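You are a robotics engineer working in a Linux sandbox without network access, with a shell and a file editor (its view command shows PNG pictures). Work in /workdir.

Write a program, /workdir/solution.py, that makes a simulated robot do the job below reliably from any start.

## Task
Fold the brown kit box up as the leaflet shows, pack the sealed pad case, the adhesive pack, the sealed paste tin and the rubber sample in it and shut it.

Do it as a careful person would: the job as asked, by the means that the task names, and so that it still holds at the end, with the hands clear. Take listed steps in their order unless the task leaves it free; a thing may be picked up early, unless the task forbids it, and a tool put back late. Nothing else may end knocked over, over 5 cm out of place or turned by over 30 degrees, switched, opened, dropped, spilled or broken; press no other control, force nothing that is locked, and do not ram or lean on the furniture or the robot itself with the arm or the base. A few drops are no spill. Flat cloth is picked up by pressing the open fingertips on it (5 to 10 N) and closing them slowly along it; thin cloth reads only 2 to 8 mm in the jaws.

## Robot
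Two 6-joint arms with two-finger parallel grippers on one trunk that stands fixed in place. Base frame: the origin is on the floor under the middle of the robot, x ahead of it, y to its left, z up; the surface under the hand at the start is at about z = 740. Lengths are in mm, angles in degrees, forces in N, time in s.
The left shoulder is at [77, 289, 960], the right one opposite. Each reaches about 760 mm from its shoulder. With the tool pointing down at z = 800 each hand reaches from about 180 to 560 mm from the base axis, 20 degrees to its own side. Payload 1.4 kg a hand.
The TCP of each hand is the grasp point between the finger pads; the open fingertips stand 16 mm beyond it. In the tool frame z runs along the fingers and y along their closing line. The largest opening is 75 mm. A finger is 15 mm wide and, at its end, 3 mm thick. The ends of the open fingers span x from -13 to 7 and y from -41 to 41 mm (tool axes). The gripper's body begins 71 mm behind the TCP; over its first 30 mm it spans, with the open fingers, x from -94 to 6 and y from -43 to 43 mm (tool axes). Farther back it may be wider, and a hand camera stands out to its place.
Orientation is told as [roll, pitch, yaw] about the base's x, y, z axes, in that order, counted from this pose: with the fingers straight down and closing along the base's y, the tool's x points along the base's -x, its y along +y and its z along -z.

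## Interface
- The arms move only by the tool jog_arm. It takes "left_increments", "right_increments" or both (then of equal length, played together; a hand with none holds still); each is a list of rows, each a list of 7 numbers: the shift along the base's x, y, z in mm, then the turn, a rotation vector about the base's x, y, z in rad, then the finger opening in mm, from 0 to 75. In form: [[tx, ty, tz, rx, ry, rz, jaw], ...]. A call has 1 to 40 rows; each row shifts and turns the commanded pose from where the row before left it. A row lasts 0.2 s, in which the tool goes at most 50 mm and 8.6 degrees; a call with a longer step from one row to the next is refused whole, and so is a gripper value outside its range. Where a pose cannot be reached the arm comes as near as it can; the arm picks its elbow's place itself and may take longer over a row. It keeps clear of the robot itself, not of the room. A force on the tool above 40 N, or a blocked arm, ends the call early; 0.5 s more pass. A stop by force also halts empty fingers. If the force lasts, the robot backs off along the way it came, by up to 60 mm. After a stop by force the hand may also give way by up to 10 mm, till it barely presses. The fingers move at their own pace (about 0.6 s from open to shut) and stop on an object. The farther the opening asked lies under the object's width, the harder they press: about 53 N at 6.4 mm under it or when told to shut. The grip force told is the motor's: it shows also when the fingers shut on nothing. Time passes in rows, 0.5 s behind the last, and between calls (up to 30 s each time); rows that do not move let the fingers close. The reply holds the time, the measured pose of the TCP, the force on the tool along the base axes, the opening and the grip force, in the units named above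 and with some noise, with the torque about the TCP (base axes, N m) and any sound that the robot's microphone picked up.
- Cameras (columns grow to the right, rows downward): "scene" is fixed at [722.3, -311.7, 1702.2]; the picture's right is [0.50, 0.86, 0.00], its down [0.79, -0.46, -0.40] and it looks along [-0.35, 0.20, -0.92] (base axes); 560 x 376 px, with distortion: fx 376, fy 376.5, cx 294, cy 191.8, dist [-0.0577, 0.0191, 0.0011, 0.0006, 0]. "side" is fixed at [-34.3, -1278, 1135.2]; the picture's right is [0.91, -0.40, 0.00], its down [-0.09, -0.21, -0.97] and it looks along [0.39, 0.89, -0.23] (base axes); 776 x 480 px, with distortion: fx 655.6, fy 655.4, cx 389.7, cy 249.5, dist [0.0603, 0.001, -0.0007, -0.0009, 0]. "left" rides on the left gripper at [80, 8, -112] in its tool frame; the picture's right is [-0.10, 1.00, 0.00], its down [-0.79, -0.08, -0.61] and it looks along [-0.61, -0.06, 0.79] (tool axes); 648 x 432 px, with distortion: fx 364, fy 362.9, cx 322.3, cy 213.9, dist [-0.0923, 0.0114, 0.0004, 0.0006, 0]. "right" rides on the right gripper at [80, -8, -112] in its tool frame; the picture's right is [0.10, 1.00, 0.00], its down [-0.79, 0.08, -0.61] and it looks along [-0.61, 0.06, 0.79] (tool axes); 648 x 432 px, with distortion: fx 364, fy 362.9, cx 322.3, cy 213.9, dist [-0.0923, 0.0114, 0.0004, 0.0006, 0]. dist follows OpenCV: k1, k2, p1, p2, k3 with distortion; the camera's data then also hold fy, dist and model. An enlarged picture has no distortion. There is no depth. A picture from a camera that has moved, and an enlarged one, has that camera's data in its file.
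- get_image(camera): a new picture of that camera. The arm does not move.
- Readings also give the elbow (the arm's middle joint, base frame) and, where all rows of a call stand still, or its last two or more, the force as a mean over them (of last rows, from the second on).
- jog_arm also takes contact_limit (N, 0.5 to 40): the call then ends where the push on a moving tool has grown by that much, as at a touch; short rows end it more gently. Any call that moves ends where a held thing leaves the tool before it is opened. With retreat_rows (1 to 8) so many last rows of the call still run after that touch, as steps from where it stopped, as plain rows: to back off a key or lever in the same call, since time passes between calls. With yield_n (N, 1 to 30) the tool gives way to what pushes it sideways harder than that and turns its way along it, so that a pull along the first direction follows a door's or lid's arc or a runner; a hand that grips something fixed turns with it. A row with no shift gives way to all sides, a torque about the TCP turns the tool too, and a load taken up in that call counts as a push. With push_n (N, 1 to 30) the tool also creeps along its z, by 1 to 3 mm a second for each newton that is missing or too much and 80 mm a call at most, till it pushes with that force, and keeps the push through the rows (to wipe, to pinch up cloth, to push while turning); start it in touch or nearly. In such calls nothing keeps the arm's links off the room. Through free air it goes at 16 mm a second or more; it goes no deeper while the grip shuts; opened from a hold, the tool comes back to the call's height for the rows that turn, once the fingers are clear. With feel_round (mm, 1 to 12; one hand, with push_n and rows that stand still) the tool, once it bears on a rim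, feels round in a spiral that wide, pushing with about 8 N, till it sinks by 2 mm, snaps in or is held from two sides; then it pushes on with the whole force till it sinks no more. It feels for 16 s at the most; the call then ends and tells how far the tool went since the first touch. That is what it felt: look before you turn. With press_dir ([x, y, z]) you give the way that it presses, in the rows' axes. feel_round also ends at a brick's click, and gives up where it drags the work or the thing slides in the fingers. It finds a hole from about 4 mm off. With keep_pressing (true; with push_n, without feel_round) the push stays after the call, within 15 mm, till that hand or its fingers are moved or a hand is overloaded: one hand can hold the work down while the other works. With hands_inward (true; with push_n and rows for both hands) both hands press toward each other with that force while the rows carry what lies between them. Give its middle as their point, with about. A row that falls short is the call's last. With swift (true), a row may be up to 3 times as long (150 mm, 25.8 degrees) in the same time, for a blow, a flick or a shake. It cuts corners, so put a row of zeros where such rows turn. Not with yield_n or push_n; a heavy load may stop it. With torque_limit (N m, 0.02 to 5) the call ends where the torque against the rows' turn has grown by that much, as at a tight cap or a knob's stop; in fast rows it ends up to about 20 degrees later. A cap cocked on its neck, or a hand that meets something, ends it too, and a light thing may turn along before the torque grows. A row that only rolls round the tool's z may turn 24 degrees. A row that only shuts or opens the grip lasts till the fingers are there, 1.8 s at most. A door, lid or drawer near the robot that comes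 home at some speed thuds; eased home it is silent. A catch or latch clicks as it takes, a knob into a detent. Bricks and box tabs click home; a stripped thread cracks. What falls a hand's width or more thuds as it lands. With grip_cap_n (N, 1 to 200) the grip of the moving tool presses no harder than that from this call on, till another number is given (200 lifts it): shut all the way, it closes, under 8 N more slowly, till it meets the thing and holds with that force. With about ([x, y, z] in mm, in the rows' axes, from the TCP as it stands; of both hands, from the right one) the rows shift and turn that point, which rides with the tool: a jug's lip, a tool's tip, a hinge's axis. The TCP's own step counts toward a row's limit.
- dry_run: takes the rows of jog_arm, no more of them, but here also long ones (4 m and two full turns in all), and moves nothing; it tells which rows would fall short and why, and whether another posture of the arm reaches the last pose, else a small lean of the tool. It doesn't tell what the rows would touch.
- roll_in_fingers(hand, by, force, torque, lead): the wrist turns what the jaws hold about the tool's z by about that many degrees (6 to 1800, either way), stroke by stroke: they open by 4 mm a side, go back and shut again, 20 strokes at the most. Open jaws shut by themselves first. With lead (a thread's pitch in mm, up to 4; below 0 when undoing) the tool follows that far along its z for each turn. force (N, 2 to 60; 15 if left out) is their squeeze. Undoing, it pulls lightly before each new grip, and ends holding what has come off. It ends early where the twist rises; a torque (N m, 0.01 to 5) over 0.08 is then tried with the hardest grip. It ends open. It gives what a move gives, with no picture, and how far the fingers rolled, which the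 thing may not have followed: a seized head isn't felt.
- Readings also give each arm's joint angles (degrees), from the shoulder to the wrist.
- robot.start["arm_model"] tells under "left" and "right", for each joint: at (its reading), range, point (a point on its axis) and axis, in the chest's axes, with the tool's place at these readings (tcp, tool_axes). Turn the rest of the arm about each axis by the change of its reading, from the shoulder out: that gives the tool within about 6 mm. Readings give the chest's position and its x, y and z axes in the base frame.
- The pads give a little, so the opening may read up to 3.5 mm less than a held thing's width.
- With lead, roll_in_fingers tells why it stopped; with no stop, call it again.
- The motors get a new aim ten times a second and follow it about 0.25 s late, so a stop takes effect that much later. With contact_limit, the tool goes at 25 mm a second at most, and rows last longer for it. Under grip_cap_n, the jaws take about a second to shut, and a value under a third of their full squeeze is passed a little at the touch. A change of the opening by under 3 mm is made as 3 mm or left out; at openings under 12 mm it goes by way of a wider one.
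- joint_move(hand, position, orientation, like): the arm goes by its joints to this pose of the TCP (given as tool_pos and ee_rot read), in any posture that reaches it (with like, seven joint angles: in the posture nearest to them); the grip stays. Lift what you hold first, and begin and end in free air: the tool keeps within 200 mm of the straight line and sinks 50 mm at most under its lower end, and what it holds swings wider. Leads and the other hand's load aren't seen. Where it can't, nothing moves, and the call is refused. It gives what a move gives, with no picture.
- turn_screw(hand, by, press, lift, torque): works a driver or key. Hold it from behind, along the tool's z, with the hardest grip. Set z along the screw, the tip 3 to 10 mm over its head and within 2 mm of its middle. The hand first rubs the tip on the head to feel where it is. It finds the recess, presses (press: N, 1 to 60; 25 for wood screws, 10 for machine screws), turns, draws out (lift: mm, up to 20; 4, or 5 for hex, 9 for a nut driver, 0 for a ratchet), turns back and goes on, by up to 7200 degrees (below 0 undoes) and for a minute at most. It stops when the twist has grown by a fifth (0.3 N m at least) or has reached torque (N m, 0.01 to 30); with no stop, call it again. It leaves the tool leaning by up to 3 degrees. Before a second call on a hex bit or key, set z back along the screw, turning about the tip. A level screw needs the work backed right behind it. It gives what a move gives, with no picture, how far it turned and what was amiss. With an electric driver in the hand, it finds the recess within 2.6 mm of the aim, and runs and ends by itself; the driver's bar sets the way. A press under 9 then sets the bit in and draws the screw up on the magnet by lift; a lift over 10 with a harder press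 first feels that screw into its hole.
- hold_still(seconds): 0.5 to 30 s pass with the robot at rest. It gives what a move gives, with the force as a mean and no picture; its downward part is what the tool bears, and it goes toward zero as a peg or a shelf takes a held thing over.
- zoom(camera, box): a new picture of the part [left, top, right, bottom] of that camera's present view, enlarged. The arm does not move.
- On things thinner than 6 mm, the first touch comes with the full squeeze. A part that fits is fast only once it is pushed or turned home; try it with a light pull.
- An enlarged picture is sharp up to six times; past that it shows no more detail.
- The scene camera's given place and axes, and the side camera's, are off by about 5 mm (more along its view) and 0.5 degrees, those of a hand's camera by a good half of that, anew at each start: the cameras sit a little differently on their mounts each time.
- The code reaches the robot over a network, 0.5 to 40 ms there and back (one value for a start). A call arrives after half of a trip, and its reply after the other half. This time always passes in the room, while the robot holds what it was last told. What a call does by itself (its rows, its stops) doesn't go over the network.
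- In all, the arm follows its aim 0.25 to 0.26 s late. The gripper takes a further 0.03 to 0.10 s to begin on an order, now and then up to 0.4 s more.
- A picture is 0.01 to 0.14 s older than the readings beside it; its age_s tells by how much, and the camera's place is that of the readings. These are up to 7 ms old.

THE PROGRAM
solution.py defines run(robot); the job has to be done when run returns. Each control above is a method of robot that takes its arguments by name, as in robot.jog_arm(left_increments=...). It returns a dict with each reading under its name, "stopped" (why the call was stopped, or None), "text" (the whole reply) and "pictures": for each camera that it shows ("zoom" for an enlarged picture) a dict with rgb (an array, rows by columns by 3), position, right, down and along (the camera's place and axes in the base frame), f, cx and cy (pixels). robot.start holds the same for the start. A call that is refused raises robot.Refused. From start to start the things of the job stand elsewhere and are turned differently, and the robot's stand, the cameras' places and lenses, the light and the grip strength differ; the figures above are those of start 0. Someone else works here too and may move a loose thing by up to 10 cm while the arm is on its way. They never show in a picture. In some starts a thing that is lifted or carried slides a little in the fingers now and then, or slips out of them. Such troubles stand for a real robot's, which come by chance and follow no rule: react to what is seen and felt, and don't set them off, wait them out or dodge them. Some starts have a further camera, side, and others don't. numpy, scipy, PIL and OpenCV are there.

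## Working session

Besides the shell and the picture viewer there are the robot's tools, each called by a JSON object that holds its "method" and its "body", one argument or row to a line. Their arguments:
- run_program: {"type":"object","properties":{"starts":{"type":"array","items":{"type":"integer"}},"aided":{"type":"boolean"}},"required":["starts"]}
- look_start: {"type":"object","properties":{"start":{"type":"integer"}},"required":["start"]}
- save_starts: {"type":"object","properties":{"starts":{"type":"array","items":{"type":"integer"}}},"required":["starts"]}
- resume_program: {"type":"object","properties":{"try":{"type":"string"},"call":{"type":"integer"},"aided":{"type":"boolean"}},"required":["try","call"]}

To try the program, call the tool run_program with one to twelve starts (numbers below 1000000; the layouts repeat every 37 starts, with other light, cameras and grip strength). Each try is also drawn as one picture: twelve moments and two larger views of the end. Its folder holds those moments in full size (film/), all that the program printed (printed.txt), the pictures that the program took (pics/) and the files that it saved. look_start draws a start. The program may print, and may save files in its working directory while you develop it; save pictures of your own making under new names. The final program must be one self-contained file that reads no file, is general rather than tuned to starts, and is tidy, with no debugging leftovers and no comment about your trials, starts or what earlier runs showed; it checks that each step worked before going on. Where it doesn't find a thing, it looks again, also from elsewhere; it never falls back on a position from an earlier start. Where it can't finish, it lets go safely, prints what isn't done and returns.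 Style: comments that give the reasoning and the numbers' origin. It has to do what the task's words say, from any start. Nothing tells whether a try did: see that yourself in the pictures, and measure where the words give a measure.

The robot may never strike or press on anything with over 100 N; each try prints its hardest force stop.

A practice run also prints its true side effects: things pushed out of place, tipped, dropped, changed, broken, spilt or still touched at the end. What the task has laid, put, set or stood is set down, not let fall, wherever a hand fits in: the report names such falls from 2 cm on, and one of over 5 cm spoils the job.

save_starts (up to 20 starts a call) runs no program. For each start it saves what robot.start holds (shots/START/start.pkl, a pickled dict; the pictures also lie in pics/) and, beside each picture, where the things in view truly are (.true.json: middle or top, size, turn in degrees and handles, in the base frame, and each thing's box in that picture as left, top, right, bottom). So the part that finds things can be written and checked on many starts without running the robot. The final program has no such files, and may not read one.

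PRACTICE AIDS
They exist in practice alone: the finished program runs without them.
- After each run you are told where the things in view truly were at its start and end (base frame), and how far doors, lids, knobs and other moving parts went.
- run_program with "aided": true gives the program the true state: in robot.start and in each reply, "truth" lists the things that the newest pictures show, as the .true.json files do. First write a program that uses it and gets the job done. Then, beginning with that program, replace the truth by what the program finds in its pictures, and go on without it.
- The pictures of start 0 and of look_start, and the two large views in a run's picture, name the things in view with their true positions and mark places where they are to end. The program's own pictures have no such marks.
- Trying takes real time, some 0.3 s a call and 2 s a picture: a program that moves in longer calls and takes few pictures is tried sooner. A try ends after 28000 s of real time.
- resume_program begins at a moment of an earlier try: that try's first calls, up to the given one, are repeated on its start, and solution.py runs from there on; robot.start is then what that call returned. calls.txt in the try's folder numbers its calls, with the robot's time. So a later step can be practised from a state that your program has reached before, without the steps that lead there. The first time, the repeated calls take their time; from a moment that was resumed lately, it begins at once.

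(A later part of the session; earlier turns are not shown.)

```bash
cd /workdir; cat src/5_ctl.py src/6_job.py
```

```text
# ---------------------------------------------------------------- driving the arms

class Arm:
    """Aims the joints beyond their goal by just what friction and the wanted force take away."""

    def __init__(self, hand, reply):
        self.hand = hand
        self.cal = np.zeros(18)
        self.jaw = 75.
        self.read(reply)
        self.restart()
        self.adrift = False

    def read(self, reply):
        self.R = Rotation.from_euler('xyz', reply[self.hand + '_ee_rot'], degrees=True).as_matrix() @ DOWN
        self.p = np.array(reply[self.hand + '_tool_pos']) + self.R @ TIP
        self.q = ik(self.hand, self.p, self.R)[0]
        self.gap = reply[self.hand + '_finger_gap']
        self.grip = reply[self.hand + '_grip_force']

    def restart(self):
        """After a stop the robot's command is where the hand stands, give or take a few mm."""
        self.sent, self.adrift = (self.p, self.R), True
        self.aim, self.goal, self.drag, self.wrench = self.q, self.q, np.zeros(6), np.zeros(6)

    def links(self):
        return self.q + sag(self.hand, self.q) + play(self.aim - self.q)

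    def pose(self):
        return true_pose(self.hand, self.links(), self.cal)

    def key(self):
        return Key(*true_pose(self.hand, self.goal + sag(self.hand, self.goal), self.cal), self.jaw, self.wrench)

    def placed(self, points):
        foot = shoulder(self.hand) - 40 * UP
        return foot + (points - foot) @ turn(self.cal[15:]).T + self.cal[12:15]

    def shape(self, *keys):
        """The arm's balls and the guard's, as it stands or at each of these keys."""
        q, aim, jaw = self.goal[None], self.aim[None], np.array([self.jaw])
        if keys:
            p, R, jaw, wrench = (np.array([key[i] for key in keys], float) for i in range(4))
            q = link_angles(self.hand, p, R, self.cal)[0]
            aim = q + give(self.hand, q + self.cal[:6], wrench)
        return self.placed(arm_balls(self.hand, q + self.cal[:6], jaw)[0]), guard_balls(*arm_balls(self.hand, aim, jaw))

    def rows_to(self, aim, jaw):
        p, R = fk(self.hand, aim)[:2]
        shift = (p - R @ TIP) - (self.sent[0] - self.sent[1] @ TIP)
        spin = turn_of(R @ self.sent[1].T)
        count = int(max(norm(shift) / 49, norm(spin) / 8.5)) + 1
        self.sent, self.aim, self.jaw = (p, R), aim, float(jaw)
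        return [[*(shift / count).tolist(), *np.radians(spin / count).tolist(), self.jaw]] * count

    def rows(self, links, jaws, wrenches):
        rows = []
        for q, extra, jaw in zip(links - sag(self.hand, links), give(self.hand, links + self.cal[:6], wrenches), jaws):
            self.drag = np.clip(self.drag + 8 * (q - self.goal), -DRAG_DOWN - LASH, DRAG_UP + LASH)
            self.goal = q
            rows += self.rows_to(q + self.drag + extra, jaw)
        self.wrench = wrenches[-1]
        return rows

    def force(self):
        """The force that the tip exerts, from the joints' lag; friction makes it unsure by some 3 N."""
        weight = 1 / np.array([.45, 1.8, 1.3, .14, .14, .14]) * STIFF
        per_newton = give(self.hand, np.tile(self.q, (3, 1)), np.eye(6)[:3])
        return np.linalg.lstsq((per_newton * weight).T, (self.aim - self.q) * weight, rcond=None)[0]


PARK = {'left': Key(np.array([270., 350, 930]), tool(0), 75), 'right': Key(np.array([230., -520, 950]), tool(-45), 75)}


class Stopped(Trouble):
    """The robot ended a move early."""


class Rig:
    def __init__(self, robot):
        self.robot = robot
        self.reply = robot.start
        self.arms = {hand: Arm(hand, robot.start) for hand in HANDS}
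        self.room = Room(self.arms)
        self.belief = Belief()
        self.clicks = 0

    def take(self, reply):
        self.reply = reply
        for arm in self.arms.values():
            arm.read(reply)
        self.clicks += 'click' in (reply.get('heard') or '')

    def send(self, hand, rows, rest=0, others=(), **settings):
        """Plays the rows, and those of the other hand beside them."""
        plays = {hand: rows, OTHER[hand]: list(others)} if others else {hand: rows}
        count = max(len(rows), len(others)) + rest
        plays = {name: own + [[0.] * 6 + [self.arms[name].jaw]] * (count - len(own)) for name, own in plays.items()}
        for i in range(0, count, 40):
            self.take(self.robot.jog_arm(**{name + '_increments': own[i:i + 40] for name, own in plays.items()}, **settings))
            short = [f'{name}: {value}' for name, value in self.reply.items() if 'reach' in name]
            if self.reply['stopped'] or short:
                for name, own in plays.items():
                    self.arms[name].jaw = own[i:i + 40][-1][6]
                for name in HANDS if self.reply['stopped'] else plays:
                    self.arms[name].restart()
                raise Stopped(f"{hand} hand: {self.reply['stopped'] or short[0]}")

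    def move(self, hand, keys, step=12., rest=0, brace=0., **settings):
        """Straight through the keys, `step` mm a row. The other hand takes up the share `brace` of the level push."""
        arm, other = self.arms[hand], self.arms[OTHER[hand]]
        path = between([arm.key(), *keys], step, min(6., step / 2), 2 if brace else 4)
        links, others = link_angles(hand, path.p, path.R, arm.cal)[0], ()
        if brace:
            still = np.tile(link_angles(other.hand, *other.key()[:2], other.cal)[0], (len(links), 1))
            others = other.rows(still, [other.jaw] * len(links), -brace * path.wrench * [1, 1, 0, 0, 0, 0])
        self.send(hand, arm.rows(links, path.jaw, path.wrench), rest, others, **settings)

    def insist(self, hand, key, *pace, **settings):
        """Card that gives way between the fingers is reported as a lost load; the move then goes on."""
        for _ in range(3):
            try:
                return self.move(hand, [key], *pace, **settings)
            except Stopped as stop:
                print(stop)
                if 'held thing' not in str(stop):
                    raise

    def wait(self, seconds):
        self.take(self.robot.hold_still(seconds=seconds))

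    def settle(self, hand, tolerance=.8):
        """Nudges the joints that friction has left short of their goal."""
        arm = self.arms[hand]
        for _ in range(4):
            if norm(arm.pose()[0] - arm.key().p) < tolerance:
                return
            lag = arm.aim - arm.q
            error = arm.goal - arm.q - play(lag)
            drag = np.where(error > 0, DRAG_UP, -DRAG_DOWN)
            # A joint that already pulls the right way needs only the rest added; any other has to
            # cross its friction first.
            aim = np.where(lag * np.sign(error) > .6 * np.abs(drag), arm.aim + error, arm.goal + .85 * drag)
            aim = np.where(np.abs(error) > .06, aim, arm.aim)
            arm.drag = aim - arm.goal
            self.send(hand, arm.rows_to(aim, arm.jaw), 1)

    def route(self, hand, key):
        """A way through free air: up as far as needed, across by the joints, and down."""
        arm, best = self.arms[hand], (-np.inf, None)
        ends = [arm.key(), key]
        first, last = arm.goal + sag(hand, arm.goal), link_angles(hand, key.p, key.R, arm.cal)[0]
        at_ends = np.array([first, last])
        at_ends = self.room.margin_of_joints(hand, at_ends, at_ends, Key(None, None, np.array([arm.jaw, key.jaw])))
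        ways = product((0, 50, 120, 220), (0, 50, 120, 220), (0, 70), (0, 70))
        for *lifts, inward, ahead in sorted(ways, key=sum):
            vias = []
            for end, lift in zip(ends, lifts):
                toward = (shoulder(hand) - end.p) * [1, 1, 0]
                p = end.p + lift * UP + (inward * toward / norm(toward) + ahead * EX) * min(lift / 120, 1)
                vias.append(link_angles(hand, p, end.R, arm.cal)[0].clip(Q_LOW + 6, Q_HIGH - 6) if lift else None)
            corners = [q for q in (first, *vias, last) if q is not None]
            links = []
            for a, b in zip(corners, corners[1:]):
                (p0, p1), (R0, R1) = fk(hand, np.array([a, b]))[:2]
                count = int(max(norm(p1 - p0) / 35, norm(turn_of(R1 @ R0.T)) / 7, np.abs(b - a).max() / 7)) + 1
                links += list(np.linspace(a, b, count + 1)[1:])
            links = np.array(links)
            jaws = np.interp(np.linspace(0, 1, len(links) + 1)[1:], [.3, .7], [arm.jaw, key.jaw])
            fine = np.concatenate([(links + np.r_[[first], links[:-1]]) / 2, links])
            margin = self.room.margin_of_joints(hand, fine, fine, Key(None, None, np.r_[jaws, jaws]), need=best[0])
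            # The hand cuts corners at this speed, so 20 mm is wanted, but no more than the ends have.
            if margin > best[0] + .5:
                best = margin, (links, jaws)
            if margin > min(20, at_ends - 1):
                break
        return best[0] - min(at_ends, 0), best[1]

    def travel(self, hand, key, rest=0):
        arm = self.arms[hand]
        for _ in range(3):
            margin, (links, jaws) = self.route(hand, key)
            if margin < -3:
                self.escape(hand)
                continue
            try:
                self.send(hand, arm.rows(links, jaws, np.zeros((len(links), 6))), rest, grip_cap_n=200)
            except Stopped as stop:
                print(stop)
                if norm(arm.key().p - key.p) > 15:
                    continue
            if arm.adrift:    # only a move by the joints sets the command outright
                p, R = arm.sent
                self.take(self.robot.joint_move(hand=hand, position=(p - R @ TIP).tolist(), like=list(self.reply[hand + '_joint angles']),
                                                orientation=Rotation.from_matrix(R @ DOWN).as_euler('xyz', degrees=True).tolist()))
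                arm.adrift = False
            return
        raise Trouble(f'no free way for the {hand} hand')

    def park(self, hand):
        if norm(self.arms[hand].key().p - PARK[hand].p) > 30:
            self.travel(hand, PARK[hand])

    def escape(self, hand, jaw=75):
        """After a move that went wrong: opens and draws back, from wherever the hand stands."""
        for _ in range(3):
            p, R = self.arms[hand].key()[:2]
            try:
                self.move(hand, [Key(p, R, jaw)], rest=2, grip_cap_n=200)
                self.move(hand, [Key(p + (TABLE + 95 - p[2]).clip(10) * (UP - R[:, 2]) / (1 - R[2, 2]), R, jaw)])
                return
            except Stopped:
                continue

    def picture(self, camera, data=None):
        """A new picture, with both arms blanked out of it."""
        picture = Picture(camera, data or self.robot.get_image(camera=camera)['pictures'][camera])
        if camera in HANDS:    # the camera's place tells where the arm has come to rest
            arm, (place, axes) = self.arms[camera], MOUNT[camera]
            arm.R = picture.axes @ axes.T
            arm.p = picture.position - arm.R @ place
            arm.q = ik(camera, arm.p, arm.R)[0]
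            picture.links = arm.links()
        eye, axes = self.belief.camera(picture)
        for hand, arm in self.arms.items():
            balls = arm.placed(arm_balls(hand, (arm.links() + arm.cal[:6])[None], np.array([arm.gap]))[0][0])
            picture.hide(balls, RADII + (4 if hand == camera else 8), eye, axes)
        return picture

    def believe(self):
        self.room.box = self.belief.box()
        for hand, arm in self.arms.items():
            arm.cal = self.belief.x[Belief.PART[hand]]

    def glance(self, picture):
        """Learns what it can from a picture that may show little of the box."""
        self.belief.update(picture, 2)
        self.believe()

    def look(self, camera, picture=None):
        """Brings the belief up to date with a new picture. Returns the fit, or None if the box is not seen."""
        picture = picture or self.picture(camera)
        belief, second = deepcopy(self.belief), deepcopy(self.belief)
        fit = belief.update(picture)
        astray = (fit.sought >= 8) & (fit.found < .55 * fit.sought)
        if astray.any() or fit.share < .7:    # an earlier fit may have been wrong, or a crease has crept
            second.moved(12)
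            second.loosen('angles', 12. * CARRIES[astray].any(0) * second.loose * (second.x[Belief.PART['angles']] > 3))
            again = second.update(picture, 12)
            if again.share >= GOOD_FIT and again.score > fit.score + 3:
                belief, fit = second, again
        if fit.share < GOOD_FIT:    # someone may have moved the box
            pictures = [self.picture('scene'), picture]
            belief.search(pictures, 140, 42)
            fit = [belief.update(one) for one in pictures][-1]
        if fit.share < GOOD_FIT:
            return None
        self.belief = belief
        self.believe()
        return fit


# ---------------------------------------------------------------- finding the blank

def view_key(room, hand, point, spin=0, tilt=0, side=0):
    """A pose over `point`, turned against the arm's plane as asked. If there is no room for that, the
    hand comes toward its shoulder and looks out from there."""
    toward = (shoulder(hand) - point) * [1, 1, 0]
    azimuth = atan(-toward[1], -toward[0])
    for share in np.arange(0, 1, .05):
        key = Key(point + toward * share / 2, tool(0, 40 * share, azimuth) @ DOWN @ tool(azimuth + spin, tilt, azimuth + side), 75)
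        if room.margin(hand, [key]) > 10:
            return key
    return None


def inspect(rig, hand, *names, sure=2.):
    """Looks from where most is learnt, until these creases are known to `sure` degrees."""
    room, belief, arm = rig.room, rig.belief, rig.arms[hand]
    rig.believe()
    for _ in range(4):
        middle = np.mean([room.box.crease(name)[0] for name in names] or [room.box.origin], 0) * [1, 1, 0] + TABLE * UP
        views = []
        for dx, dy, z, spin, tilt, side in belief.random.uniform([-120, -120, 75, -100, 0, 0], [80, 120, 190, 100, 40, 360], (90, 6)):
            p = middle + [dx, dy, z]
            key = Key(p, tool(atan(*(p - shoulder(hand))[1::-1]) + spin, tilt, side), 75)
            q, slack = link_angles(hand, key.p, key.R, arm.cal)
            if slack > 15 and (q > Q_LOW + 8).all() and (q < Q_HIGH - 8).all():
                views.append((belief.doubt_after(hand, key) + np.abs(q - arm.goal).max() / 120, key))
        for _, key in sorted(views, key=lambda view: view[0]):
            if room.margin(hand, [key], need=15) > 15 and rig.route(hand, key)[0] > 0:
                rig.travel(hand, key, 1)
                if rig.look(hand) and all(rig.belief.doubt(name) < sure for name in names):
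                    return
                break
        belief = rig.belief
    raise Trouble(f'cannot make out the box ({", ".join(names)})')


def spot(rig, picture, names=KINDS):
    """Notes where the things in this picture lie, and returns their names."""
    found = set()
    for name in names:
        thing = find_thing(picture, *rig.belief.camera(picture), name)
        if thing is not None:
            if np.abs(rig.room.box.local(thing.middle)).max() < 85:    # it stands on the box's floor
                thing = find_thing(picture, *rig.belief.camera(picture), name, TABLE + CARD) or thing
            rig.room.things[name] = thing
            found.add(name)
    return found


def survey(rig):
    """Finds the blank, and calibrates each arm on it: six views that turn every wrist joint both ways."""
    room, belief = rig.room, rig.belief
    pictures = [rig.picture(camera, rig.robot.start['pictures'][camera]) for camera in ('scene', 'right')]
    belief.search(pictures, 230, 56)
    for picture in pictures:
        belief.update(picture)
    rig.believe()
    room.bench = find_bench([(picture, *belief.camera(picture)) for picture in pictures], room.box)
    for hand in ('right', 'left'):
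        rig.park(OTHER[hand])
        seen = 0
        for spin, tilt, side, v, z in ((0, 0, 0, 0, 150), (70, 20, 60, 20, 130), (30, 30, 0, -20, 120),
                                       (-30, 25, -70, 0, 130), (-75, 15, -40, 20, 110), (0, 20, 80, 30, 100)):
            key = view_key(room, hand, room.box.point(-50, v + 20 * SIDE[hand], z), spin, tilt, side)
            if key is not None:
                rig.travel(hand, key, 2)
                pictures.append(rig.picture(hand))
                seen += rig.look(hand, pictures[-1]) is not None
        if seen < 4:
            raise Trouble(f'the {hand} camera did not find the blank')
    rig.travel('left', view_key(room, 'left', room.box.origin + [-60, 270, 200]), 1)
    close = spot(rig, rig.picture('left'))
    rig.park('left')
    pictures.append(rig.picture('scene'))
    rig.look('scene', pictures[-1])
    spot(rig, pictures[-1], set(KINDS) - close)
    room.bench = room.bench._replace(**dict(zip(('edge', 'back'), find_bench(
        [(picture, *rig.belief.camera(picture)) for picture in pictures], room.box))))
```

```bash
cd /workdir; cat src/7_pinch.py src/8_ears.py
```

```text
# ---------------------------------------------------------------- folding with one hand
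# A crease keeps 0.55 of what it was bent beyond 11 degrees, and 0.65 if it is held there for 6 s. So each
# panel is lifted a little, then stood up, and then bent far past the upright.

SIDES = 'near', 'far'
DEPTH = {'near': 52.8, 'far': 52.8, 'near wing': 44.8, 'far wing': 44.8, 'flap': 45., 'top': 60.}
SPAN = {'near': (0, -60, 60), 'far': (0, -60, 60), 'flap': (0, -55, 55), 'near wing': (0, -30, 30), 'far wing': (0, -30, 30),
        'top': (-50, 50)}    # the inner wall is taken by a tab
# The side walls and the wings have to stay square, and the flap well short of it,
# since its spring against the front wall is all that keeps the lid shut.
GOAL = {'near': 149, 'far': 149, 'near wing': 168, 'far wing': 168, 'flap': 92}
PRESS = 19.    # as much as the arm gives at full stretch without counting as blocked
LIFTED = 12.5    # from this angle on an edge stands high enough for a fingertip to get a hold
LEVEL = -3.    # this roll puts the outer fingertip on the bench while the inner one is on the card


def spring_back(angle):
    return .65 * max(angle - 11, 0)


def crease_moment(angle):
    """What a crease as long as a side wall's asks for: 3.5 N mm for each degree that it would spring back."""
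    return 3.5 * (angle - spring_back(angle))


class Pinch:
    """A hand astride a crease. Places are (outward, up) from the crease. The inner fingertip,
    the anchor, pins the card; a roll of the hand lifts the outer one."""

    inset, press, clearance = 7., PRESS, 11.
    rolls = 40, 34, 28, 22

    def __init__(self, box, name, hand, along, flip, roll):
        origin, self.axis = box.crease(name)
        self.origin = (origin + along * self.axis) * [1, 1, 0] + (TABLE + CARD / 2) * UP
        self.out = cross(UP, self.axis)
        self.name, self.hand, self.flip, self.roll = name, hand, flip, roll
        self.depth, self.start = DEPTH[name], max(box.angles[name], 0)
        self.touch = name, PANELS[name].parent, 'floor', 'inner', name + ' front ear', name + ' back ear'

    def span(self, roll, inset, angle):
        """The opening at which the outer finger just touches the panel."""
        if angle - roll <= 90:
            return inset * cos(roll) + self.depth * cos(angle - roll) + CARD / 2 * (sin(angle - roll) - sin(roll))
        return (inset * sin(angle) + CARD / 2 * (1 - cos(angle))) / sin(angle - roll)

    def key(self, roll, anchor, gap, angle, press=0., moment=0., jaw=None):
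        """`press` bears on the anchor, and `moment` turns about it as the fold does."""
        closing = cos(roll) * self.out + sin(roll) * UP
        y, z = self.flip * closing, sin(roll) * self.out - cos(roll) * UP
        p = self.origin + anchor[0] * self.out + anchor[1] * UP + gap / 2 * closing
        wrench = wrench_at(-press * UP, -gap / 2 * closing) + np.r_[0, 0, 0, moment * self.axis]
        return Key(p, np.stack([cross(y, z), y, z], 1), gap if jaw is None else jaw, wrench, {self.name: angle})

    def landing(self):
        """Hover, come close, touch and press. On a flat panel the outer fingertip takes a share of the
        push at first, so that it is sure to reach the bench."""
        wide = min(75, self.span(LEVEL, self.inset, self.start) + self.clearance)
        stages = ((25 + self.depth * sin(self.start), 0, 0), (4, 0, 0), (-2, 1, .5), (0, .6 * self.press, .3), (0, self.press, .12))
        return [self.key(LEVEL, (-self.inset, CARD / 2 + height), wide, self.start, press, -share * press * wide * (self.start < 20))
                for height, press, share in stages]

    def leaving(self, roll, inset, angle):
        return [self.key(turned, (-inset, CARD / 2 + height), 75, angle, press)
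                for turned, height, press in ((roll, 0, 3), (roll / 2, 8, 0), (0, 22 + self.depth * sin(angle), 0))]

    def keys(self):
        return self.landing() + self.folding()


class Lift(Pinch):
    """The pad catches a flat panel's cut edge by only a millimetre, and creeps off it within seconds.
    With the anchor right on the crease the opening stays the same, so the roll can be quick."""

    inset, squeeze = 3., 13

    def folding(self):
        gap = self.span(LEVEL, 0, self.start)
        return [self.key(roll, (0, CARD / 2), gap, self.start + roll - LEVEL, self.press - max(roll, 0) / 7,
                         2 * (roll - LEVEL) if roll > LEVEL else -.12 * self.press * gap, gap - 1.4)
                for roll in np.linspace(LEVEL, self.roll, 5)]

    def work(self, rig):
        arm, keys = rig.arms[self.hand], self.folding()
        arm.jaw = 0
        rig.move(self.hand, [keys[0]._replace(jaw=0)], 3, rest=5, grip_cap_n=self.squeeze)
        arm.jaw = arm.gap - .8
        keys = [key._replace(jaw=arm.jaw) for key in keys]
        rig.belief.folded(self.name, max(self.start, 10), 7)
        rig.move(self.hand, keys[1:], 14, rest=2, grip_cap_n=200)
        rig.move(self.hand, keys[2:3], 10)
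        rig.move(self.hand, self.leaving(self.roll / 2, 3, 18))


class Climb(Pinch):
    """Once the edge stands 10 mm high, it sticks on the outer pad as the fingers shut, and the inner
    fingertip slides up the panel's face: the panel ends upright between the pads. Rolled further, it
    bends with the bench holding the rest of the blank down."""

    press = 10.
    rolls = 59, 56, 52, 46, 40, 34, 28, 22

    def __init__(self, box, name, hand, along, flip, roll):
        super().__init__(box, name, hand, along, flip, min(roll, GOAL[name] - 90))

    def landing(self):
        """A panel that stands already needs no anchor."""
        if self.start < 45:
            return super().landing()
        return [self.key(0, (self.depth * cos(self.start) / 2 - 30, self.depth * sin(self.start) + above), 60, self.start)
                for above in (25, -15, -15)]

    def on_face(self, angle, radius, side):
        return np.array([cos(angle), sin(angle)]) * radius + side * CARD / 2 * np.array([sin(angle), -cos(angle)])

    def clamped(self, roll, radius, press):
        """From 135 degrees on a side wall's ears bear on the blank and bend back, at 30 N mm a degree."""
        angle = 90 + roll
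        ears = 30 * max(angle - 135, 0) * (self.name in SIDES)
        press += ears / 60
        return self.key(roll, self.on_face(angle, radius, -1), CARD, angle, press,
                        crease_moment(angle) * (press > 0) + ears - press * radius * sin(roll), 0)

    def folding(self, radius=32.):
        return [self.clamped(roll, radius, 3) for roll in np.linspace(0, self.roll, 5)]

    def work(self, rig):
        arm = rig.arms[self.hand]
        rig.belief.folded(self.name, (self.start + 45) / 2, 20)
        arm.jaw = 0
        if arm.wrench.any():
            rig.move(self.hand, [self.key(-2, (-1, CARD / 2), 24, self.start, self.press, jaw=0)], rest=2)
        else:
            rig.move(self.hand, [self.clamped(0, self.depth - 15, 0)], 4, rest=3)
        for _ in range(2):    # the edge has carried the hand up, and does so further as the push eases
            radius = (arm.pose()[0] - self.origin) @ UP
            rig.move(self.hand, [self.clamped(-2, radius, 3)], 8)
        if not 1 < arm.gap < 4:
            raise Stopped(f'the {self.name} panel was not caught')
        if radius < 22:    # too deep for the hand to roll far
            rig.move(self.hand, [self.clamped(0, height, 0)._replace(jaw=16) for height in (radius, 32)], 6)
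            arm.jaw = 0
            rig.move(self.hand, [self.clamped(0, 32, 0)], rest=3)
        radius = (arm.pose()[0] - self.origin) @ UP
        hoped, upright = spring_back(90 + self.roll), self.clamped(0, radius, 0)
        rig.belief.folded(self.name, hoped - 15, 15)
        rig.move(self.hand, self.folding(radius), 8)
        rig.wait(6)
        rig.belief.folded(self.name, hoped, 4)
        if self.name in SIDES and self.roll > 50:
            for ear in self.touch[-2:]:
                rig.belief.folded(ear, 100 - 2 * self.roll, 7)
        rig.move(self.hand, [self.clamped(self.roll / 2, radius, 3), upright], 10)
        out = upright.p + self.depth * cos(hoped) / 2 * self.out
        rig.move(self.hand, [Key(out, upright.R, 60)], 6, rest=1)
        rig.move(self.hand, [Key(out + (75 - radius) * UP, upright.R, 60)])


class Flatten(Pinch):
    """Where the wrist cannot roll far enough, the outer fingertip carries a standing panel over toward the
    anchor, keeping to one spot on it. A tilted fingertip holds with a friction of only 0.3, so the arm
    pushes inward as well, as hard as the bench's friction (also 0.3) takes."""

    inset, press = 52., 18.
    rolls = 40, 35, 30

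    def folding(self):
        keys, radius = [], self.inset * sin(self.roll)
        for angle in np.linspace(self.start, GOAL[self.name], 9):
            out = self.inset + radius * cos(angle) + CARD / 2 * sin(angle)
            up = radius * sin(angle) - CARD / 2 * (1 + cos(angle))
            roll = atan(up, out)
            gap = np.hypot(out, up) if angle - roll > 90 else min(75, self.span(roll, self.inset, angle))
            push = min(crease_moment(angle), 4 * (angle - self.start)) / radius
            key = self.key(roll, (-self.inset, CARD / 2), gap, angle, self.press, push * (radius + self.inset * cos(angle)))
            inward = wrench_at(-min(push * sin(angle), .32 * self.press) * self.out, -self.flip * gap / 2 * key.R[:, 1])
            keys.append(key._replace(wrench=key.wrench + inward))
        return keys

    def work(self, rig):
        keys, hoped = self.folding(), spring_back(GOAL[self.name])
        rig.belief.folded(self.name, (self.start + hoped) / 2, 12)
        for key in keys:
            rig.move(self.hand, [key], 8)
        rig.wait(6)
        rig.move(self.hand, keys[:1:-1], 8)
        rig.move(self.hand, self.leaving(self.roll * .6, self.inset, hoped))


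def plan_pinch(room, box, floor, name, enough=0.):
    """The best (kind, hand, along, flip, roll). Once a panel stands, only what takes it to `enough` will do."""
    def margin_of(grip, need):
        pinch = grip[0](box, name, *grip[1:])
        return min(pinch.origin[0] - room.bench.edge - 6,
                   room.margin(pinch.hand, pinch.keys(), pinch.touch, need, box=box, other=room.parked(OTHER[pinch.hand])))

    angle = box.angles[name]
    if angle < LIFTED:
        ways = [((Lift.rolls[0] - roll) / 3, Lift, roll) for roll in Lift.rolls]
    else:
        rolls = {min(roll, GOAL[name] - 90) for roll in Climb.rolls}
        ways = [((max(rolls) - roll) / 3, Climb, roll) for roll in rolls if angle < 50 or spring_back(90 + roll) >= enough]
        ways += [(3 + (Flatten.rolls[0] - roll) / 3, Flatten, roll) for roll in Flatten.rolls if angle >= 50 and 'wing' in name]
    return best([(cost + abs(along) / 50, (kind, hand, along, flip, roll)) for cost, kind, roll in ways
                 for hand, along, flip in product(HANDS if name == 'top' else ['right'], SPAN[name], (1, -1))], margin_of, floor)


def arrive(rig, hand, key):
    """Goes to a pose over the work and looks from there, which takes out what is left of the arm's
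    error. False if the box no longer lies where the move was planned for."""
    planned = rig.room.box
    rig.park(OTHER[hand])
    rig.travel(hand, key, 1)
    return rig.look(hand) is not None and norm(rig.room.box.local(key.p) - planned.local(key.p)) < 15


def pinch(rig, name, kind, *grip):
    hand = grip[0]
    if arrive(rig, hand, kind(rig.room.box, name, *grip).landing()[0]):
        action = kind(rig.room.box, name, *grip)
        try:
            rig.move(hand, action.landing()[1:2], rest=1)
            rig.settle(hand)
            rig.move(hand, action.landing()[2:], 4)
            action.work(rig)
        except Stopped as stop:
            print(stop)
            rig.escape(hand)
            rig.belief.moved(8)
        rig.belief.moved(9)
    inspect(rig, hand, name)


def wall_keys(box, name, along, flip, lean):
    """Over a standing wall, astride it, and shut on it. A wall that leans out is pulled upright."""
    origin, axis = box.crease(name)
    out = cross(UP, axis)
    R = turn(lean * out) @ np.stack([-flip * axis, flip * out, -UP], 1)
    p = origin + along * axis + 32 * UP
    return [Key(p + 12 * out + 45 * UP, R, 75), Key(p + 12 * out, R, 75), Key(p + 4 * out, R, 30), Key(p, R, 0)]


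def pin_keys(box, u, v, spin, tilt, toward, jaw=0):
    """Over a spot of the flat blank, close to it, touching it, and pressing the fingertips on it."""
    p, R = box.point(u, v, CARD + 2 * sin(tilt)), box.axes @ tool(spin, tilt, toward)
    return [Key(p + 80 * UP, R, jaw), Key(p + 6 * UP, R, jaw)] + [Key(p, R, jaw, wrench_at(-push * UP)) for push in (1, 9)]


def slide_keys(box, name, *grip):
    return pin_keys(box, *grip) if name == 'floor' else wall_keys(box, name, *grip)


def plan_shift(room, goal):
    """A grip on a standing wall. While there is none, the open fingertips drag the blank by its floor: the pads
    hold with a friction of 0.8, and the card on the bench with only 0.3."""
    def margin_of(grip, need):
        touch = grip[0], grip[0] + ' front ear', grip[0] + ' back ear', 'top', 'inner'
        return min(room.margin('right', slide_keys(box, *grip), touch, need, box=box, other=room.parked('left'))
                   for box in (room.box, Box(goal, room.box.angles)))

    walls = [name for name in SIDES if room.box.angles[name] > 50]
    grips = [(abs(grip[1]) / 50 + abs(grip[3]) / 5, grip) for grip in product(walls, (0, -50, 50), (1, -1), (0, 20, -20))]
    if not walls:
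        grips = [(abs(u) / 30 + abs(spin - 20) / 40 + tilt / 5, ('floor', u, -40, spin, tilt, spin, 70))
                 for u, spin, tilt in product((0, -40, 40), (20, 60, -30), (0, 15))]
    return best(grips, margin_of)[0]


def shift(rig, goal, grip):
    """Slides the box, and sees where that leaves the things beside it."""
    room, arm, planned = rig.room, rig.arms['right'], rig.room.box
    if arrive(rig, 'right', slide_keys(planned, *grip)[0]):
        keys = slide_keys(room.box, *grip)
        try:
            rig.move('right', keys[1:2])
            rig.move('right', keys[2:], 4, rest=3)
            if grip[0] == 'floor' or 1 < arm.gap < 5:
                start, keys = keys[3], slide_keys(Box(goal, room.box.angles), *grip)
                way = keys[3].p - start.p
                rub = wrench_at(-.3 * start.wrench[2] * way / max(norm(way), 10))
                rig.belief.moved(0, (goal + planned.pose) / 2)
                rig.move('right', [key._replace(wrench=key.wrench + rub) for key in (start, keys[3])], 6, rest=1)
                rig.belief.moved(0, goal)
            rig.move('right', keys[1:2], 6, rest=1, grip_cap_n=200)
            rig.move('right', keys[:1])
        except Stopped as stop:
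            print(stop)
            rig.escape('right')
            rig.belief.moved(25)
        rig.belief.moved(12)
        if grip[0] in SIDES:
            rig.belief.folded(grip[0], planned.angles[grip[0]], 3)
    inspect(rig, 'right')
    spot(rig, rig.picture('scene'), [thing.name for thing in room.outside()])


def make_room(rig, planner, *task, good=-1.):
    """A plan for the task. If there is no good one, the box is first slid to where there is."""
    room = rig.room
    for _ in range(3):
        plan, score = planner(room, room.box, -np.inf, *task)
        move, score = None, score + 3
        if plan is not None and score - 3 > good:
            break
        for cost, pose in sorted(room.places(), key=lambda place: place[0]):
            there, gain = planner(room, Box(pose, room.box.angles), score + cost, *task)
            grip = there and plan_shift(room, pose)
            if grip:
                move, score = (pose, grip), gain - cost
        if move is None:
            break
        shift(rig, *move)
        good = -12
    else:
        plan = planner(room, room.box, -np.inf, *task)[0]
    if plan is None:
        raise Trouble(f'no room for the hands ({task[0]})')
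    return plan


def raise_panel(rig, name, enough):
    """Pinches a panel, in whichever way its angle allows, until it stays at the angle wanted."""
    for _ in range(8):
        if rig.room.box.angles[name] >= enough:
            return
        pinch(rig, name, *make_room(rig, plan_pinch, name, enough + 2))
    raise Trouble(f'the {name} panel does not stay up')


def raise_sides(rig):
    """The far wall has to stay square by itself, and the wrist only rolls that far while the near one still
    lies flat. For the near one it seldom does, so that one is held upright later."""
    raise_panel(rig, 'far', 85)
    raise_panel(rig, 'near', 63)


def fold_wings(rig):
    """Wings and flap are creased while the lid still lies on the bench, which backs it."""
    room, wanted = rig.room, {'near wing': 85, 'far wing': 85, 'flap': 35}
    for _ in range(14):
        left = [name for name in wanted if room.box.angles[name] < wanted[name]]
        if not left:
            return
        name = max(left, key=lambda name: plan_pinch(room, room.box, -99, name, wanted[name])[1])
        pinch(rig, name, *make_room(rig, plan_pinch, name, wanted[name]))
    raise Trouble('the wings or the flap do not stay folded')


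# ---------------------------------------------------------------- the ears

EARS = [name for name in HINGES if name.endswith(' ear')]
# How far an ear is turned, and how far it has to stay in. A rising wall pushes the front ears further in,
# as the side walls can still give. Behind, it would jam under an ear that is 3 degrees short of square.
EAR_TURN = {name: (168, 87.5) if 'back' in name else (150, 70) for name in EARS}


def ear_keys(box, name, hand, flip, lead, press=5.):
    """Over an ear, astride it, shut on it, turned round its crease, and off it. The shutting fingers may
    already bend it by `lead`. The hand presses the side wall down along its whole length."""
    wall, (s, t), start = PANELS[name].parent, np.sign(PANELS[name].pivot[:2]), box.angles[name]
    goal = EAR_TURN[name][0]

    def place(lean, angle, height):
        R, origin = box.folded({wall: lean, name: angle}).frames()[name]
        return origin + R @ [s * (91.5 + height), t * (83.3 + 44 + 4 * flip), CARD / 2], R

    def key(angle, jaw, share=0.):
        p, R = place(89, angle, 32)
        x, z = flip * t * R[:, 1], -s * R[:, 0]
        return Key(p, np.stack([x, cross(z, x), z], 1), jaw, wrench_at(-share * press * UP, box.crease(wall)[0] - p), {name: angle})

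    rest = min(spring_back(goal), 92)
    first, last = key(start + lead, 0), key(rest, 40)
    astride = Key(place(box.angles[wall], start, 40)[0] * [1, 1, 0] + first.p[2] * UP, first.R, 50)
    return ([astride._replace(p=astride.p + 45 * UP), astride, first]
            + [key(angle, 0, 1) for angle in np.linspace(start + lead, goal, 8)]
            + [key(rest + more, 0, more / 45) for more in (45, 20, 0)] + [last, last._replace(p=last.p + 50 * UP)])


def plan_pin(room, box, hand, pivot, work):
    """How this hand best keeps the blank from turning about `pivot`, while the other one goes through `work`."""
    def margin_of(pin, need):
        return min(box.point(*pin[:2], 0)[0] - room.bench.edge - 10,
                   room.margin(hand, pin_keys(box, *pin), ('floor', 'front', 'top', 'back', 'lid'), need, swept, box))

    swept, side = room.arms[OTHER[hand]].shape(*work), SIDE[hand]
    spots = [(u, side * v) for u, v in product((-72, -35, 35, 72), (40, 125, 170, 230)) if side * v < 130]
    levers = {spot: norm(spot - pivot[:2]) for spot in spots}
    postures = (0, 0, 0), (0, 25, 60), (60, 25, 90), (-45, 35, 60), (45, 40, 60), (-45, 55, 90), (45, 55, 35), (30, 55, 55)
    return best([(tilt / 15 + abs(spin) / 60 + max(220 - levers[spot], 0) / 30, (*spot, side * spin, tilt, -side * toward))
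                 for spot in spots if levers[spot] > 125 for spin, tilt, toward in postures], margin_of, -20)


def plan_ear(room, box, floor, name):
    def margin_of(grip, need):
        keys = ear_keys(box, name, *grip)
        margin = min(box.crease(wall)[0][0] - room.bench.edge - 6, room.margin(grip[0], keys, (name, wall), need, room.parked(OTHER[grip[0]]), box))
        if margin < need:
            return margin
        pins[grip], score = plan_pin(room, box, OTHER[grip[0]], PANELS[name].pivot * [91.5 / 118.6, 1, 0], keys[:11])
        return min(margin, max(3 + score / 2, -3) if pins[grip] else -3.9)

    wall, pins = PANELS[name].parent, {}
    grip, score = best([(grip[2] / 10, grip) for grip in product(HANDS, (1, -1), (0, 15, 30))], margin_of, floor)
    return grip and (grip, pins[grip]), score


def turn_ear(rig, name, grip, press):
    hand, keys = grip[0], ear_keys(rig.room.box, name, *grip, press)
    rig.move(hand, keys[1:2])
    rig.move(hand, keys[2:3], 4, rest=3)
    if rig.arms[hand].gap < 1:
        raise Stopped(f'the {name} was not caught')
    rig.belief.folded(name, EAR_TURN[name][1] + 6, 10)
    rig.move(hand, keys[3:11], 14)
    rig.wait(7 if 'back' in name else 3)
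    rig.move(hand, keys[11:14], 14)
    rig.move(hand, keys[14:15], rest=2)
    rig.move(hand, keys[15:])


def fold_ear(rig, name, grip, pin):
    """The other hand pins the blank, which would otherwise turn along. Where there is no room for that,
    the turning hand presses harder."""
    room, hand, holder, wall = rig.room, grip[0], OTHER[grip[0]], PANELS[name].parent
    try:
        if pin is None:
            if arrive(rig, hand, ear_keys(room.box, name, *grip)[0]):
                turn_ear(rig, name, grip, 12)
        elif arrive(rig, holder, pin_keys(room.box, *pin)[0]):
            hold = pin_keys(room.box, *pin)
            rig.move(holder, hold[1:2])
            rig.move(holder, hold[2:], 4)
            rig.belief.moved(2)
            rig.travel(hand, ear_keys(room.box, name, *grip)[0], 1)
            rig.look(hand)
            turn_ear(rig, name, grip, 5)
            rig.move(holder, hold[1::-1])
    except Stopped as stop:
        print(stop)
        rig.escape(hand)
        rig.escape(holder, 0)
    rig.belief.moved(8)
    rig.belief.folded(wall, room.box.angles[wall], 3)
    rig.park(holder)
    inspect(rig, hand, name, sure=3)


def fold_ears(rig):
    """The ear with most room goes first, so that the box is slid as seldom as can be."""
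    room = rig.room
    raise_panel(rig, 'top', LIFTED)    # the ears would be in the way later
    for _ in range(10):
        left = [name for name in EARS if room.box.angles[name] < EAR_TURN[name][1]]
        if not left:
            return
        name = max(left, key=lambda name: plan_ear(room, room.box, -99, name)[1])
        fold_ear(rig, name, *make_room(rig, plan_ear, name))
    raise Trouble('the ears do not stay folded in')
```

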